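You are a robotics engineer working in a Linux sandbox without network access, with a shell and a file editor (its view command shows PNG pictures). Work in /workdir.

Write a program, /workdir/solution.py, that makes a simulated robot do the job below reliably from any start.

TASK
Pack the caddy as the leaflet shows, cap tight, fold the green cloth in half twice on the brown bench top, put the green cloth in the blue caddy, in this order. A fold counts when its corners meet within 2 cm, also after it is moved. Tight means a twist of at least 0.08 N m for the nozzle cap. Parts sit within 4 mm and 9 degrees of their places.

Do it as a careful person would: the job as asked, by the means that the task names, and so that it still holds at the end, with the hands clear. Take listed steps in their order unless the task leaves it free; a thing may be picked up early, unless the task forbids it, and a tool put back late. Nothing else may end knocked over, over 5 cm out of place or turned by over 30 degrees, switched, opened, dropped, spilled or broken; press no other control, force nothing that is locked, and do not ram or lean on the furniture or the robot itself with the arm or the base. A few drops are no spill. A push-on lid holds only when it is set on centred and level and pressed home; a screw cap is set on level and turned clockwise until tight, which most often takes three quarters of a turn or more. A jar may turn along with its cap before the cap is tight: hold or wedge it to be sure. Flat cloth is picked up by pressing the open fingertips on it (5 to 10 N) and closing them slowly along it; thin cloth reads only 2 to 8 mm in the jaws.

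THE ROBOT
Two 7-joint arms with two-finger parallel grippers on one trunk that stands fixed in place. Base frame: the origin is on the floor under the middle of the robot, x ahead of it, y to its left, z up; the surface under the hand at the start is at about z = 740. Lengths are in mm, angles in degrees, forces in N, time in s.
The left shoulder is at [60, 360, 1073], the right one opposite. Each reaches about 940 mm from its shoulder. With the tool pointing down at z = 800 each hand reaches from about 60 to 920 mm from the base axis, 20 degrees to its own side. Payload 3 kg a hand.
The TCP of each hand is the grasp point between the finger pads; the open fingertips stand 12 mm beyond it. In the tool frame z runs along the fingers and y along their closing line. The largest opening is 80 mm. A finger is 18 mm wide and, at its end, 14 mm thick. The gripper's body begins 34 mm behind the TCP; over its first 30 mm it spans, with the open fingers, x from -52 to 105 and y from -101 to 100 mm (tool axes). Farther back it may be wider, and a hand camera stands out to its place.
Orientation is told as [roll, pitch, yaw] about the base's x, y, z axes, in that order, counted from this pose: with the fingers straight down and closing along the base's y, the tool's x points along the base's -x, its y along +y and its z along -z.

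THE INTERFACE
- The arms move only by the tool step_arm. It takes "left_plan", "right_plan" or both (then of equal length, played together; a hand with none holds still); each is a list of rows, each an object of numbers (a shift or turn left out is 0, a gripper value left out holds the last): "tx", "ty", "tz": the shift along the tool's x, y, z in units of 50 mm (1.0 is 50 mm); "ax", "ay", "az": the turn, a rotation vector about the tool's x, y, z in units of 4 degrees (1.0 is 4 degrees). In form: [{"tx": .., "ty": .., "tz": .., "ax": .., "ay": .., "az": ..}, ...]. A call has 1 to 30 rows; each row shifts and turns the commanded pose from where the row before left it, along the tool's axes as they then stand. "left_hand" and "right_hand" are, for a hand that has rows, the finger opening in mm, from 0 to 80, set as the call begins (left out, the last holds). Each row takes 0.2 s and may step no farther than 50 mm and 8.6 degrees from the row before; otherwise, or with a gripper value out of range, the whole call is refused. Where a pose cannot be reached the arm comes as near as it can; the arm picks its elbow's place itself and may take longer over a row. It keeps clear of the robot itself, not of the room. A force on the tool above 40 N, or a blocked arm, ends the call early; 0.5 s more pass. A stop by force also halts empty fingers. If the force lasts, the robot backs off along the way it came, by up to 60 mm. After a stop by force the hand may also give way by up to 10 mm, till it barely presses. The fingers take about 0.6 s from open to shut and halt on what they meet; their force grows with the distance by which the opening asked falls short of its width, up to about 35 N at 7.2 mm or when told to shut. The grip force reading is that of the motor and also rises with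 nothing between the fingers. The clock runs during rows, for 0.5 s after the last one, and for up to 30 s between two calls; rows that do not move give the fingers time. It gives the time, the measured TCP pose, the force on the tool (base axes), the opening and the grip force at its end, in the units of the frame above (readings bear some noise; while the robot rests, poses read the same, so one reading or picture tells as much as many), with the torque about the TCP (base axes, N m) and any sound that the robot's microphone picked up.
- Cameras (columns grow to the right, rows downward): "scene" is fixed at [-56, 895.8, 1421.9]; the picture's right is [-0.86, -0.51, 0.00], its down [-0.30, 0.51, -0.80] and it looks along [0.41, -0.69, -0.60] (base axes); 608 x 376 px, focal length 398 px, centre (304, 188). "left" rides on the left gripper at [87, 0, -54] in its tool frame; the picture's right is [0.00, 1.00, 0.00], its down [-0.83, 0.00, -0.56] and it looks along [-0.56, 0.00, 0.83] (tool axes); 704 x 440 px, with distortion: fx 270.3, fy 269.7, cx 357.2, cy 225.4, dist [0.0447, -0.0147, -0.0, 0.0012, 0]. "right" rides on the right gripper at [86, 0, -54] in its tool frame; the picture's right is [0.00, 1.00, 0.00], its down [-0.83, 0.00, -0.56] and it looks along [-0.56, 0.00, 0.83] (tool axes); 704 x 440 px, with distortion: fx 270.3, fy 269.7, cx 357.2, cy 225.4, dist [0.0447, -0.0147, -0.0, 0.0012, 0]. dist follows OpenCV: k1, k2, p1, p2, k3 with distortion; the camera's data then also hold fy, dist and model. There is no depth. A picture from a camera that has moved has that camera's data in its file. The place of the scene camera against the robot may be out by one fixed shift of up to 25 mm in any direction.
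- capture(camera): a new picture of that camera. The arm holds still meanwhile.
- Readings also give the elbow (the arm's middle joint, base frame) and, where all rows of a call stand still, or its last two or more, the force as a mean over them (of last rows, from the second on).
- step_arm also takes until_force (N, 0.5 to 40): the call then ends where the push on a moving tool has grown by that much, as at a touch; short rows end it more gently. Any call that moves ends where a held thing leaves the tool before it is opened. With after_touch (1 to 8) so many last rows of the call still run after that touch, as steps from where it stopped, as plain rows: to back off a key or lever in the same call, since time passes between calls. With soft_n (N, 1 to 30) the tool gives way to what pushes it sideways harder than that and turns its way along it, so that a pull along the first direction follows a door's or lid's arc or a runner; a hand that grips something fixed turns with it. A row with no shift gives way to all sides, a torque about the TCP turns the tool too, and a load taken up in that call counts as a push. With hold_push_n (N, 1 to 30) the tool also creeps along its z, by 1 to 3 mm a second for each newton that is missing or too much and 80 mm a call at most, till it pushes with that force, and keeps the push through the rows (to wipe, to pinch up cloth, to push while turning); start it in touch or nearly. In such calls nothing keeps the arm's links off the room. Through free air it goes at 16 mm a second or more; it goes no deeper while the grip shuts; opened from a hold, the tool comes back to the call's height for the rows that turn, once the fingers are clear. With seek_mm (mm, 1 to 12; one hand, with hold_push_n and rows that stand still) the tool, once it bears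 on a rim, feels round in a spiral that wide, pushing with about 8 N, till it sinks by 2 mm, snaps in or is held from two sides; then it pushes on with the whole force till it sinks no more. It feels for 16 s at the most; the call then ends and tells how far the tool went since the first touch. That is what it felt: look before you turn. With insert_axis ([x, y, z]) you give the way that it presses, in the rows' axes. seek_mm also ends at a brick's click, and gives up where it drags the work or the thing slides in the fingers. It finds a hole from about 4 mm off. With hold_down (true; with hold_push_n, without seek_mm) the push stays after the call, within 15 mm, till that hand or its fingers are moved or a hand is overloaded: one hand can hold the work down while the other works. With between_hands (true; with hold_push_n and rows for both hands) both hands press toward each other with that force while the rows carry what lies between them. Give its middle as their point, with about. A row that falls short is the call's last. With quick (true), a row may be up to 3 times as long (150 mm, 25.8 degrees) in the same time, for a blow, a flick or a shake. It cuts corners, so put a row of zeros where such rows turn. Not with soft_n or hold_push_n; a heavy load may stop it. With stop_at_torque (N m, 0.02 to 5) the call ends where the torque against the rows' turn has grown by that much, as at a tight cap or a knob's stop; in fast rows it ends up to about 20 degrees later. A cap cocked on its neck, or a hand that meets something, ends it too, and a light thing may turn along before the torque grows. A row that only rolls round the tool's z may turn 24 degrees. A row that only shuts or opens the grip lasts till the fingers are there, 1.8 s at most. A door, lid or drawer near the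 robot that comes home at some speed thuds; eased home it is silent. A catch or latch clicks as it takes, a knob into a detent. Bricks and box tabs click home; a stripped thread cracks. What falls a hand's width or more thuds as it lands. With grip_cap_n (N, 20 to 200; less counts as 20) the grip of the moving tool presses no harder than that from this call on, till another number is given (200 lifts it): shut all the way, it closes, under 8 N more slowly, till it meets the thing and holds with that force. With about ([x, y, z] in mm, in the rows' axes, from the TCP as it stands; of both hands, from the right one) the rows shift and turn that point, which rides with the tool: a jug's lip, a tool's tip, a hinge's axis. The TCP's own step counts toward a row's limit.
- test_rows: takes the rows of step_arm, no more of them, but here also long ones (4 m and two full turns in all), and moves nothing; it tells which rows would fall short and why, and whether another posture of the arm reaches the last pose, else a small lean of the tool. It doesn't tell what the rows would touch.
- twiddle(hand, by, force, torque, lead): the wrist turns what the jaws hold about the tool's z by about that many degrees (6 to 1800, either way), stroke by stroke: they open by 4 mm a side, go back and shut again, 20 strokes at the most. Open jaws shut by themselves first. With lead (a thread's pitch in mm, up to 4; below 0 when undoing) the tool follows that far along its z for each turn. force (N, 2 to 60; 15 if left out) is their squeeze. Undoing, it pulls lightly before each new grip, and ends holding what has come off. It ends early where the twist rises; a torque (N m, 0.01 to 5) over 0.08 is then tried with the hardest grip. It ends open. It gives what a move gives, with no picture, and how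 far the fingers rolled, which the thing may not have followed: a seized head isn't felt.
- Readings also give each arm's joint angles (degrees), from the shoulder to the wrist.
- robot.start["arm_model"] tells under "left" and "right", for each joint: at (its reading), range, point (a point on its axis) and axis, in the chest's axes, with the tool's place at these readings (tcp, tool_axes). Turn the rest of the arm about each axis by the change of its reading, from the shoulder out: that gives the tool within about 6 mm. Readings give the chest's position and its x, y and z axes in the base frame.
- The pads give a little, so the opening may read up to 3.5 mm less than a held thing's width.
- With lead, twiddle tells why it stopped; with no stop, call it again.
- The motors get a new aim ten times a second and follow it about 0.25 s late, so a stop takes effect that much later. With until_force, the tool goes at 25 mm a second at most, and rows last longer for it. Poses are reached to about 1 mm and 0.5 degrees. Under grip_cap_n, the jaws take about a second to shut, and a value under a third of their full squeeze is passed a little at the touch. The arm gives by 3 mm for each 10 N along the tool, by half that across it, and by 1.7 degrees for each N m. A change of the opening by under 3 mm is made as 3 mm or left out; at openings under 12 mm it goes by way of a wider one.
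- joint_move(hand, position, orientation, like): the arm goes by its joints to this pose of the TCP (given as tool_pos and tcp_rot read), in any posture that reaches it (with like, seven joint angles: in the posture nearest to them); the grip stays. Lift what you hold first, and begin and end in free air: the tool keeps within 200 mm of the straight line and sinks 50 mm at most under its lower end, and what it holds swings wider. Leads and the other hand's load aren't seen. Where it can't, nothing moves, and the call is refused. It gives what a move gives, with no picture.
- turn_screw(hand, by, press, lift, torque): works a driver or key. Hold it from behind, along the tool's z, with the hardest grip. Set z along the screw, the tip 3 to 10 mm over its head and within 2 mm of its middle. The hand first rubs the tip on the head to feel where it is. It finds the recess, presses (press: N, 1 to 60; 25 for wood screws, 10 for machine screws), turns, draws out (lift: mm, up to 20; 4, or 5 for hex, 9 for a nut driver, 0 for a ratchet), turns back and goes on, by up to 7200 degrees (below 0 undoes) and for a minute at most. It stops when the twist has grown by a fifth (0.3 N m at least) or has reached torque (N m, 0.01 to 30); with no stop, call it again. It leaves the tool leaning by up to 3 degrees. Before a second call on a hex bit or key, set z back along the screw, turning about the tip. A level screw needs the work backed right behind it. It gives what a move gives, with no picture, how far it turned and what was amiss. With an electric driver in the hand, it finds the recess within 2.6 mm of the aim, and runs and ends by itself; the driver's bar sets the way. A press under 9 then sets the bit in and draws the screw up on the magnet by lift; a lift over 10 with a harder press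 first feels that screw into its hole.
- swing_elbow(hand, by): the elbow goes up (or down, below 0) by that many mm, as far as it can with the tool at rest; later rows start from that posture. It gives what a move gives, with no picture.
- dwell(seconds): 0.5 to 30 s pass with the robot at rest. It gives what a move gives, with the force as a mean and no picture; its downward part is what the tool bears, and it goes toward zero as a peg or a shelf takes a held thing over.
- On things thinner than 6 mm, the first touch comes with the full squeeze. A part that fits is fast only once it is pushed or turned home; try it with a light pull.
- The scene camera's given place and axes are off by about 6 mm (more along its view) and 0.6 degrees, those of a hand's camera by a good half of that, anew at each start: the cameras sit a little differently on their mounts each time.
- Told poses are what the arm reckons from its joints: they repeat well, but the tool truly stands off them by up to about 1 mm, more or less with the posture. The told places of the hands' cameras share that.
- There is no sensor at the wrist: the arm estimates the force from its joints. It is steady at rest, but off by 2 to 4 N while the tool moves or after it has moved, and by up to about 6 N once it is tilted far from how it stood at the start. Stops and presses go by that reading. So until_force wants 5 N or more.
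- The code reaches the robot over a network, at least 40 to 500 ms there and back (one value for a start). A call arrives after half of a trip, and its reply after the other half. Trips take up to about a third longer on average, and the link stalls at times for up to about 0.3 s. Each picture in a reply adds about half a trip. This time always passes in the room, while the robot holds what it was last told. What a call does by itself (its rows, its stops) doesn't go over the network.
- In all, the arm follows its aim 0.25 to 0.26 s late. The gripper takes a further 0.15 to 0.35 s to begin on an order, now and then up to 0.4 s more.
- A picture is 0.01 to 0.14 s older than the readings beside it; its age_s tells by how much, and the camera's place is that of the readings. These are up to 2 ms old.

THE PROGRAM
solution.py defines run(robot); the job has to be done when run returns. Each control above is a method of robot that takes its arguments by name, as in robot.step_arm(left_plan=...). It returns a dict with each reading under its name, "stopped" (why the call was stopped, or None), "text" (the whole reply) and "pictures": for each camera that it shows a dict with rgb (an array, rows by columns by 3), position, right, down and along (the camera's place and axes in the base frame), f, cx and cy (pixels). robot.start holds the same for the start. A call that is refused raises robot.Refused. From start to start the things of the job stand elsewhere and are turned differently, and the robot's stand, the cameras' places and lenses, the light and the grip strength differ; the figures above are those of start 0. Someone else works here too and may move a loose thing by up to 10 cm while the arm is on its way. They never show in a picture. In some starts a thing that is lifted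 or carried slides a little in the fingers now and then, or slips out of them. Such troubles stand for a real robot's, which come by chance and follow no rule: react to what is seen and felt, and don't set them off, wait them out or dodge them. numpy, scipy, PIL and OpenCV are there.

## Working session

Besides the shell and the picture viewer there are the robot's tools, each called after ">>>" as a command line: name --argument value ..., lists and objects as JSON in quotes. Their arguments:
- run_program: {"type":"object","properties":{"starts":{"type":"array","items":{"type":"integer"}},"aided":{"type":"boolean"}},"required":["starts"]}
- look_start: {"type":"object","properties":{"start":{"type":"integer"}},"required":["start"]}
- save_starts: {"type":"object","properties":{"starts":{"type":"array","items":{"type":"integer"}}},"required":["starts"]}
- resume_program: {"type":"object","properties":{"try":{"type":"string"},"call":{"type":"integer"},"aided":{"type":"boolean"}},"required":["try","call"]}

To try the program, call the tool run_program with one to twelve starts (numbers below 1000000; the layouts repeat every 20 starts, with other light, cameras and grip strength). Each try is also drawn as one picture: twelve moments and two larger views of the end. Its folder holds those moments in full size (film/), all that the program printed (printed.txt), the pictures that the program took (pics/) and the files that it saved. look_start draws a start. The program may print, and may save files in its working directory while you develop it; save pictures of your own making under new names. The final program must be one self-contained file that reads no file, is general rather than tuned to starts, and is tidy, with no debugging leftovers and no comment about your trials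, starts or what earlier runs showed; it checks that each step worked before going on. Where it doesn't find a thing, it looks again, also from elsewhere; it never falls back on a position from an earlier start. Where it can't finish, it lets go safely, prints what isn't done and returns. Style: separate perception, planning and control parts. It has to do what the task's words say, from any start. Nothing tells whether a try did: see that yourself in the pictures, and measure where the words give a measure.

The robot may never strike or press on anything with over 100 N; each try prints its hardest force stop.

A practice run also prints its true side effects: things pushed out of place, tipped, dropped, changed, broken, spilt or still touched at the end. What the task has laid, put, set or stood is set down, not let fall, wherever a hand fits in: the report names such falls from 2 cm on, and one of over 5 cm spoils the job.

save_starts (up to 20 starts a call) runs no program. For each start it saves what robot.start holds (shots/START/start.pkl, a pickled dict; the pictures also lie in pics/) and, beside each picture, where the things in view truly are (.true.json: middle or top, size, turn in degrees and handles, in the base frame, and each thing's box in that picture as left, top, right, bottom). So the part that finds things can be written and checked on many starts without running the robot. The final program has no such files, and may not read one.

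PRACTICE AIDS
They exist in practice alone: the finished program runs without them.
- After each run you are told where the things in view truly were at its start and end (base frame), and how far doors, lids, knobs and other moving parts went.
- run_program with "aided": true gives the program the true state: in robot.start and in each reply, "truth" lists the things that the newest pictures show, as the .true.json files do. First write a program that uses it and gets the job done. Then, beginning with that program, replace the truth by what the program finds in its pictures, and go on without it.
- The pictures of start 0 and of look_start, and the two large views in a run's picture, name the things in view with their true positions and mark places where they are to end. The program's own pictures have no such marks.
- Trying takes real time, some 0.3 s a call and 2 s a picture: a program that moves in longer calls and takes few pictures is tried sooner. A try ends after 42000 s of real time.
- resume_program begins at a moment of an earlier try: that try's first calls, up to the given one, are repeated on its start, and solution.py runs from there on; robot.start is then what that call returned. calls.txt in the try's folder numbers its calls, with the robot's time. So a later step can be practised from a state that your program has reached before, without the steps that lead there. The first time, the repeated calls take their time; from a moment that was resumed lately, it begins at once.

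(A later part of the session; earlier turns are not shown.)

View /workdir/dev/v.png

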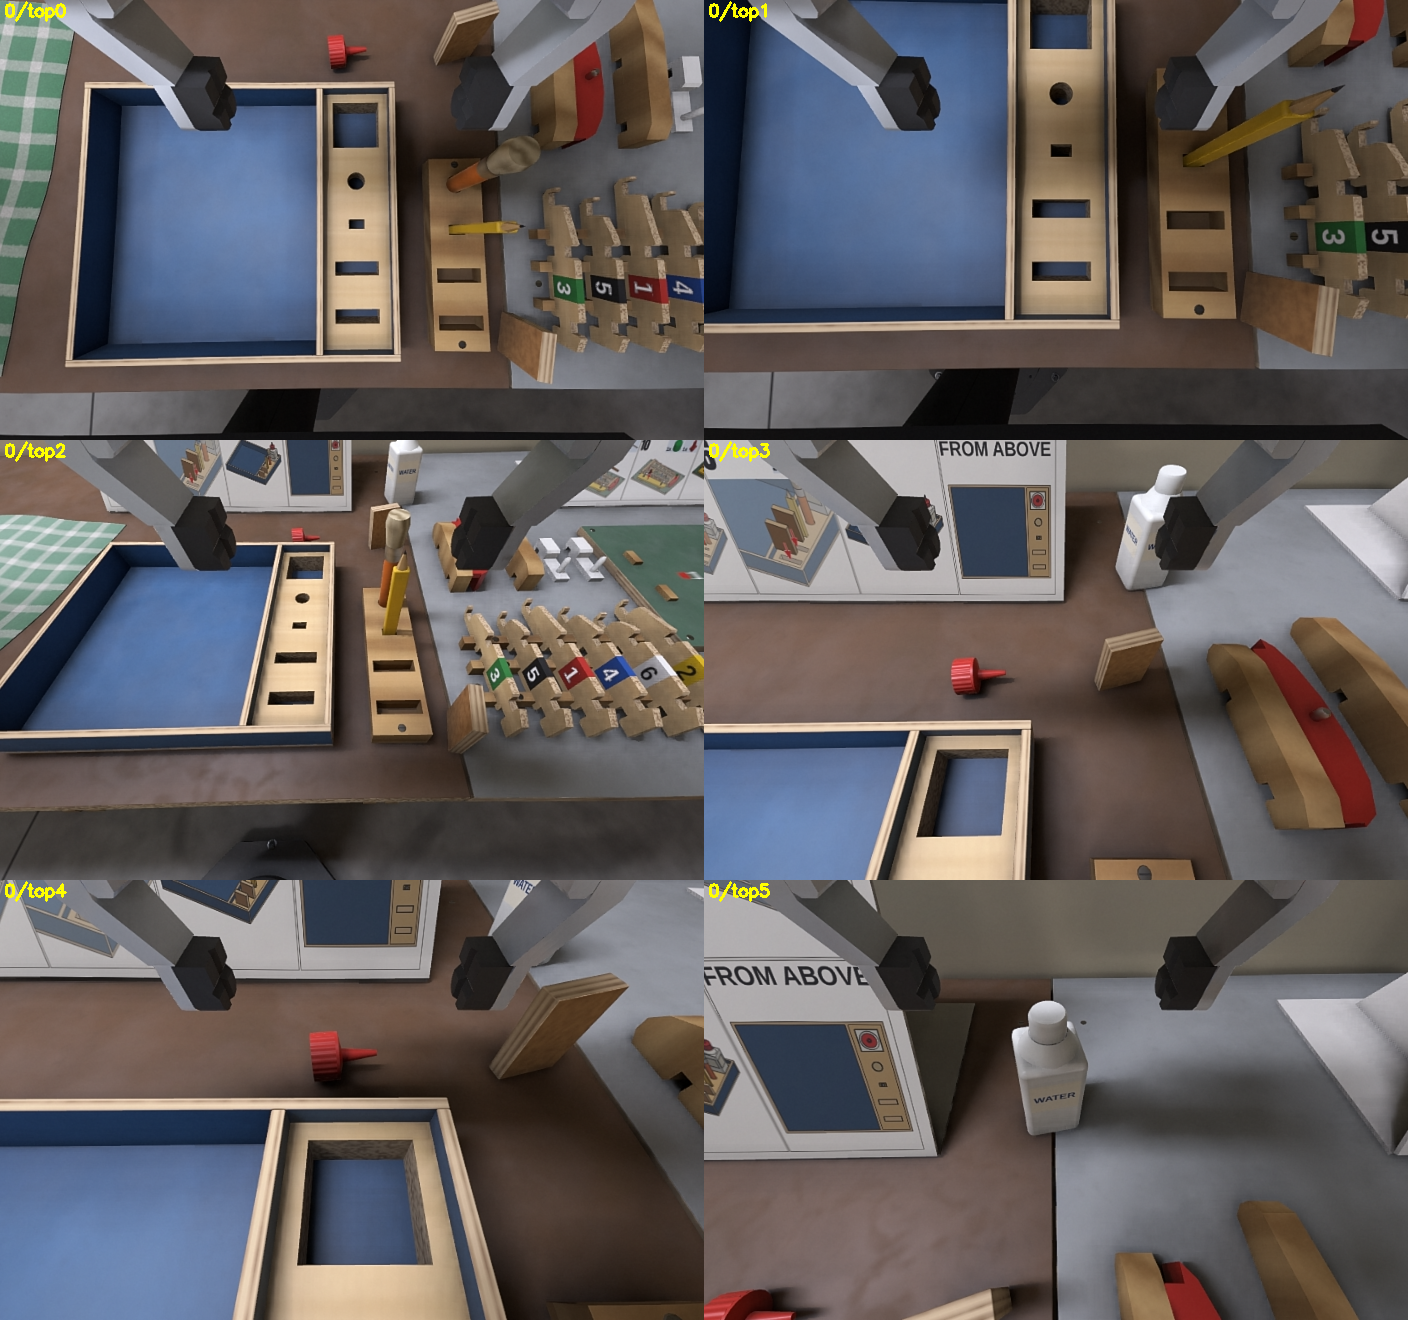

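```bash
cd /workdir && ls && ls dev
```

```text
__pycache__
build.sh
dev
pics
runs
shots
solution.py
start0
e1.py
e10.py
e11.py
e12.py
e13.py
e14.py
e15.py
e16.py
e17.py
e18.py
e19.py
e2.py
e20.py
e21.py
e22.py
e23.py
e24.py
e25.py
e26.py
e27.py
e3.py
e4.py
e5.py
e6.py
e7.py
e8.py
e9.py
geo.py
k1.py
k2.py
kin.py
lib0.py
lib1.py
lib2.py
lib3.py
m1.py
m2.py
m_left0.png
m_left1.png
m_right0.png
m_right1.png
m_scene0.png
m_scene1.png
mont.py
mont2.py
v.png
v2.png
```

```bash
cd /workdir && cat dev/lib1.py dev/kin.py dev/geo.py && cat build.sh
```

```text
import numpy as np, cv2, pickle, os, re, time
from scipy.spatial.transform import Rotation as Rot
np.set_printoptions(precision=1,suppress=True,linewidth=200)
R0=np.diag([-1.,1,-1])
def rot(r,p,y): return Rot.from_euler('xyz',[r,p,y],degrees=True).as_matrix()@R0
def rpy(R): return Rot.from_matrix(R@R0).as_euler('xyz',degrees=True)
def turn(axis,deg): a=np.array(axis,float); return Rot.from_rotvec(a/np.linalg.norm(a)*np.radians(deg)).as_matrix()
def unit(v): v=np.array(v,float); return v/np.linalg.norm(v)
UP=np.array([0,0,1.])
H=('left','right')
def start_no():
    m=re.search(r'start(\d+)',os.getcwd()); return int(m.group(1)) if m else -1
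class Bot:
    strict=True
    def __init__(s,robot):
        s.r=robot; s.last=robot.start; s.cmd={h:s.pose(h) for h in H}; s.t0=time.time()
    def pose(s,h): return np.array(s.last[h+'_tool_pos'],float), rot(*s.last[h+'_tcp_rot'])
    def rows(s,ways,step=45,turn=8):
        cur={h:s.cmd[h] for h in ways}; out={h:[] for h in ways}
        for k in range(len(next(iter(ways.values())))):
            n=1; rv={}
            for h in ways:
                p,R=cur[h]; q,Q=ways[h][k]; rv[h]=Rot.from_matrix(R.T@Q).as_rotvec()
                n=int(max(n,np.ceil(np.linalg.norm(q-p)/step),np.ceil(np.degrees(np.linalg.norm(rv[h]))/turn)))
            for h in ways:
                p,R=cur[h]; q,Q=ways[h][k]; d=(q-p)/n; dR=Rot.from_rotvec(rv[h]/n).as_matrix()
                for i in range(n):
                    t=R.T@d/50; a=np.degrees(rv[h]/n)/4
                    out[h].append(dict(zip(('tx','ty','tz','ax','ay','az'),map(float,[*t,*a])))); R=R@dR
                cur[h]=(np.array(q,float),Q)
        return out,cur
    def move(s,ways,step=45,turn=8,grip=None,rest=0,**kw):
        rows,cur=s.rows(ways,step,turn)
        for h in rows: rows[h]+=[{}]*rest
        for i in range(0,len(next(iter(rows.values()))),30):
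            a={h+'_plan':rows[h][i:i+30] for h in rows}
            if grip is not None: a.update({h+'_hand':grip for h in rows})
            s.last=s.r.step_arm(**a,**kw)
            if s.last['stopped']: break
        for h in rows:
            p=s.pose(h); err=p[0]-cur[h][0]
            s.cmd[h]=p if s.last['stopped'] or 'hold_push_n' in kw or np.linalg.norm(err)>4 else cur[h]
            s.show(h,err)
        if s.last['stopped']: print('   STOP',s.last['stopped'][:150])
        ex=[l for l in s.last['text'].split('\n') if not re.match(r'(left_|right_|time|chest|stopped|left joints|right joints)',l)]
        ex=[l for l in ex if not l.startswith('stops so far')]
        if ex: print('   TXT',ex)
        if s.strict and ('out of reach' in s.last['text'] or (s.last['stopped'] and 'as much as was asked' not in s.last['stopped'] and 'stop_at_torque' not in kw)): raise SystemExit
        return s.last
    def go(s,h,p,R=None,**kw): return s.move({h:[(np.array(p,float),s.cmd[h][1] if R is None else R)]},**kw)
    def shift(s,hs,d,**kw): return s.move({h:[(s.cmd[h][0]+d,s.cmd[h][1])] for h in hs},**kw)
    def grip(s,hs,w,n=1,**kw): return s.move({h:[s.cmd[h]]*n for h in hs},grip=w,**kw)
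    def sync(s,r):
        s.last=r; s.cmd={h:s.pose(h) for h in H}
        print('   TXT',[l for l in r['text'].split('\n') if not re.match(r'(left_|right_|time|chest|left joints|right joints)',l)])
    def show(s,h,err=None):
        l=s.last
        print('t',l['time'],'(%d)'%(time.time()-s.t0),h[0],l[h+'_tool_pos'],l[h+'_tcp_rot'],'e',err,'F',l[h+'_ft_force'],'w',l[h+'_grip_width'],l[h+'_finger_force'],'q',np.round(l[h+'_joint angles']).astype(int))
    def snap(s,cam,name):
        r=s.r.capture(camera=cam)
        pic=r['pictures'][cam]
        pickle.dump(dict(pic=pic,truth=r.get('truth'),last={k:v for k,v in s.last.items() if k!='pictures'}),open(name+'.pkl','wb'))
        cv2.imwrite(name+'.png',pic['rgb'][...,::-1]); return r
def find(truth,name):
    if isinstance(truth,dict): truth=truth.get('things',truth)
    return [t for t in truth if t['name']==name]
CAM=np.array([[0,1,0],[-.8285,0,-.56],[-.56,0,.8285]]).T
def look_at(cam,target):
    cam=np.array(cam,float); a=unit(np.array(target,float)-cam)
    r=unit(np.cross(UP,a)); d=np.cross(a,r)
    u,_,v=np.linalg.svd(np.array([r,d,a]).T@CAM.T); R=u@v
    return cam-R@np.array([87,0,-54.]),R
def cloth(r,tag=''):
    t=find(r['truth'],'green cloth')
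    if not t: return None
    t=t[0]; c=np.array(t['own_corners'])
    print('CLOTH',tag,c.astype(int).tolist(),'top',t['top_z'],'open',t['lies_open'],'outline',np.array(t['corners'])[:,:2].astype(int).tolist())
    return c
_log=open('log.txt','a',buffering=1)
import builtins
def print(*a,**k): builtins.print(*a,file=_log,**k)
def press(b,hs,F):
    """press the open fingertips on the cloth in small steps"""
    f0={h:np.array(b.last[h+'_ft_force']) for h in hs}; t0={h:np.array(b.last[h+'_wrist_torque']) for h in hs}
    for i in range(10):
        f={h:b.last[h+'_ft_force'][2]-f0[h][2] for h in hs}
        print('   press',{h:(round(f[h],1),np.round(np.array(b.last[h+'_wrist_torque'])-t0[h],2).tolist(),round(b.cmd[h][0][2],1)) for h in hs})
        if all(f[h]>F-1.5 for h in hs): break
        b.move({h:[(b.cmd[h][0]-UP*(0 if f[h]>F-1.5 else np.clip((F-f[h])/7,0.4,1.2)),b.cmd[h][1])] for h in hs},rest=1)
def rodrigues(a,t):
    K=np.array([[0,-a[2],a[1]],[a[2],0,-a[0]],[-a[1],a[0],0]])
    return np.eye(3)+np.sin(t)*K+(1-np.cos(t))*K@K
def rotvec(M):
    v=np.array([M[2,1]-M[1,2],M[0,2]-M[2,0],M[1,0]-M[0,1]])/2; s=np.linalg.norm(v); c=(np.trace(M)-1)/2
    return v*np.arctan2(s,c)/s if s>1e-6 else (v if c>0 else Rot.from_matrix(M).as_rotvec())
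class Arm:
    def __init__(s,start,h):
        m=start['arm_model'][h]; C=np.array(start['chest axes']).T; o=np.array(start['chest position'])
        s.at=np.array(m['at']); s.lo,s.hi=np.array(m['range']).T
        s.point=np.array(m['point'])@C.T+o; s.axis=np.array([unit(a) for a in m['axis']])@C.T
        s.tcp=C@m['tcp']+o; s.R=C@np.array(m['tool_axes']).T
        s.K=np.array([np.cross(np.eye(3),a) for a in s.axis]); s.K2=s.K@s.K
    def chain(s,q):
        R=np.eye(3); t=np.zeros(3); pts=np.empty((7,3)); axs=np.empty((7,3)); d=np.radians(q-s.at)[:,None,None]
        for i,Q in enumerate(np.eye(3)+np.sin(d)*s.K+(1-np.cos(d))*s.K2):
            p=s.point[i]; pts[i]=R@p+t; axs[i]=R@s.axis[i]; R=R@Q; t=pts[i]-R@p
        return R@s.tcp+t,R@s.R,pts,axs
    def step(s,q,p,R,free=slice(None),damp=1e-4):
        c,Q,pts,axs=s.chain(q); e=np.concatenate([(p-c)/500,rotvec(R@Q.T)])
        J=np.vstack([np.cross(axs,c-pts).T/500,axs.T])[:,free]; d=np.zeros(7)
        d[free]=np.degrees(J.T@np.linalg.solve(J@J.T+damp*np.eye(6),e)); return d,np.abs(e).max(),pts
    def ik(s,p,R,q,free=(0,1,2,3,4,5,6),n=40):
        q=np.array(q,float); free=list(free)
        for _ in range(n):
            d,e,_=s.step(q,p,R,free,5e-4)
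            if e<1e-3: return q
            q=np.clip(q+d*min(1,30/np.abs(d).max()),s.lo,s.hi)
    def bones(s,q):
        c,R,pts,ax=s.chain(q); t=np.linspace(0,1,5)[:,None]; k=[pts[0]-UP*300,pts[0],pts[3],pts[4]]
        return np.vstack([a+(b-a)*t[:-1] for a,b in zip(k,k[1:])]+[pts[4],c-R[:,2]*207,c-R[:,2]*140])
    def follow(s,q,way):
        """joint path along the way; cost"""
        p0,R0,_,_=s.chain(q); cost=0; qs=[]; margin=25; speed=0; stuck=0
        for p,R in way:
            v=rotvec(R0.T@R); a=np.linalg.norm(v); n=int(max(1,np.linalg.norm(p-p0)/25,np.degrees(a)/6))
            for t in np.arange(1,n+1)/n:
                pt=p0+(p-p0)*t; Rt=R0@rodrigues(v/max(a,1e-9),a*t); q0=q; free=np.ones(7,bool)
                if np.linalg.norm((pt+Rt@[100,0,-68]-s.point[0])[:2])<113: return None
                for it in range(7):
                    d,e,pts=s.step(q,pt,Rt,free)
                    if e<2e-3: break
                    free&=(q+d>s.lo)&(q+d<s.hi); q=np.clip(q+d,s.lo,s.hi)
                else: return None
                margin=min(margin,np.minimum(q-s.lo,s.hi-q).min()); speed=max(speed,np.abs(q-q0).max()); stuck+=not free.all()
                cost=max(cost,max(0,1200-pts[3,2])/15+max(0,q[3]*-1+50)/2)
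            p0,R0=p,R; qs.append(q)
        return cost+stuck*2+max(0,12-margin)*2-margin*.2+max(0,speed-12)*.7,qs,margin,speed
    def postures(s,p,R):
        az=ang(p-210*R[:,2]-s.point[0]); out=[]
        for q3 in (0,-20,20,-40,40,-60,60,-80):
            for q5 in (0,110,-110):
                q=np.array([az-q3*.7,25,q3,125,q5,50,0.]); Q=s.chain(q)[1]; x=Q.T@R[:,0]
                q[6]=(np.degrees(np.arctan2(x[1],x[0]))+225)%360-225
                q=s.ik(p,R,np.clip(q,s.lo,s.hi),free=(0,1,3,4,5,6))
                if q is not None and all(np.abs(q-o).max()>5 for o in out): out.append(q)
        return out
    def best_posture(s,way):
        res=[(r[0]+abs(q[2])*.03,q,r) for q in s.postures(*way[0]) for r in [s.follow(q,way)] if r]
        return sorted(res,key=lambda r:r[0])
def gap(A,B): return np.linalg.norm(A[...,:,None,:]-B[...,None,:,:],axis=-1).min()
def best_pair(arm,ways):
    opt={}
    for h in ('right','left'):
        opt[h]=[(c,q,np.array([arm[h].bones(k) for k in r[1]])) for c,q,r in arm[h].best_posture(ways[h])]
        if not opt[h]: return 999,None,0
    return min(((a[0]+b[0]+max(0,190-g)/2+500*(g<135),{'left':a[1],'right':b[1]},g) for a in opt['left'] for b in opt['right'] for g in [gap(a[2],b[2])]),key=lambda r:r[0])
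import numpy as np,cv2,pickle
from scipy.spatial.transform import Rotation as Rot
def proj(pic,P):
    P=np.asarray(P,float); d=P-np.array(pic['position']); z=d@np.array(pic['along'])
    x=d@np.array(pic['right'])/z; y=d@np.array(pic['down'])/z
    k1,k2,p1,p2,k3=pic.get('dist',[0]*5); r=x*x+y*y; g=1+k1*r+k2*r*r+k3*r**3
    return np.stack([pic['cx']+pic['f']*(x*g+2*p1*x*y+p2*(r+2*x*x)),pic['cy']+pic.get('fy',pic['f'])*(y*g+p1*(r+2*y*y)+2*p2*x*y)],-1)
def ortho(pic,o,u,v,ur,vr,s,grid=10):
    U=np.arange(ur[0],ur[1],1/s); V=np.arange(vr[1],vr[0],-1/s)
    P=np.array(o,float)+U[None,:,None]*np.array(u,float)+V[:,None,None]*np.array(v,float)
    m=proj(pic,P).astype(np.float32); im=cv2.remap(pic['rgb'][...,::-1],m[...,0],m[...,1],cv2.INTER_CUBIC)
    if grid:
        for a in range(int(np.ceil(ur[0]/grid))*grid,int(ur[1]),grid):
            for b in range(int(np.ceil(vr[0]/grid))*grid,int(vr[1]),grid):
                c=(int((a-ur[0])*s),int((vr[1]-b)*s)); cv2.circle(im,c,2 if a%(5*grid)==0 and b%(5*grid)==0 else 1,(0,0,255) if a%(5*grid)==0 or b%(5*grid)==0 else (0,255,0),-1)
        for a in range(int(np.ceil(ur[0]/grid/5))*grid*5,int(ur[1]),grid*5): cv2.putText(im,str(a),(int((a-ur[0])*s),12),0,.45,(0,255,255),1)
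        for b in range(int(np.ceil(vr[0]/grid/5))*grid*5,int(vr[1]),grid*5): cv2.putText(im,str(b),(0,int((vr[1]-b)*s)),0,.45,(0,255,255),1)
    return im
def load(f): return pickle.load(open(f,'rb'))
#!/bin/bash
(cat dev/lib1.py dev/kin.py dev/lib2.py dev/lib3.py dev/$1.py; echo STAGE=${2:-0}) > solution.py; python3 -m py_compile solution.py
```

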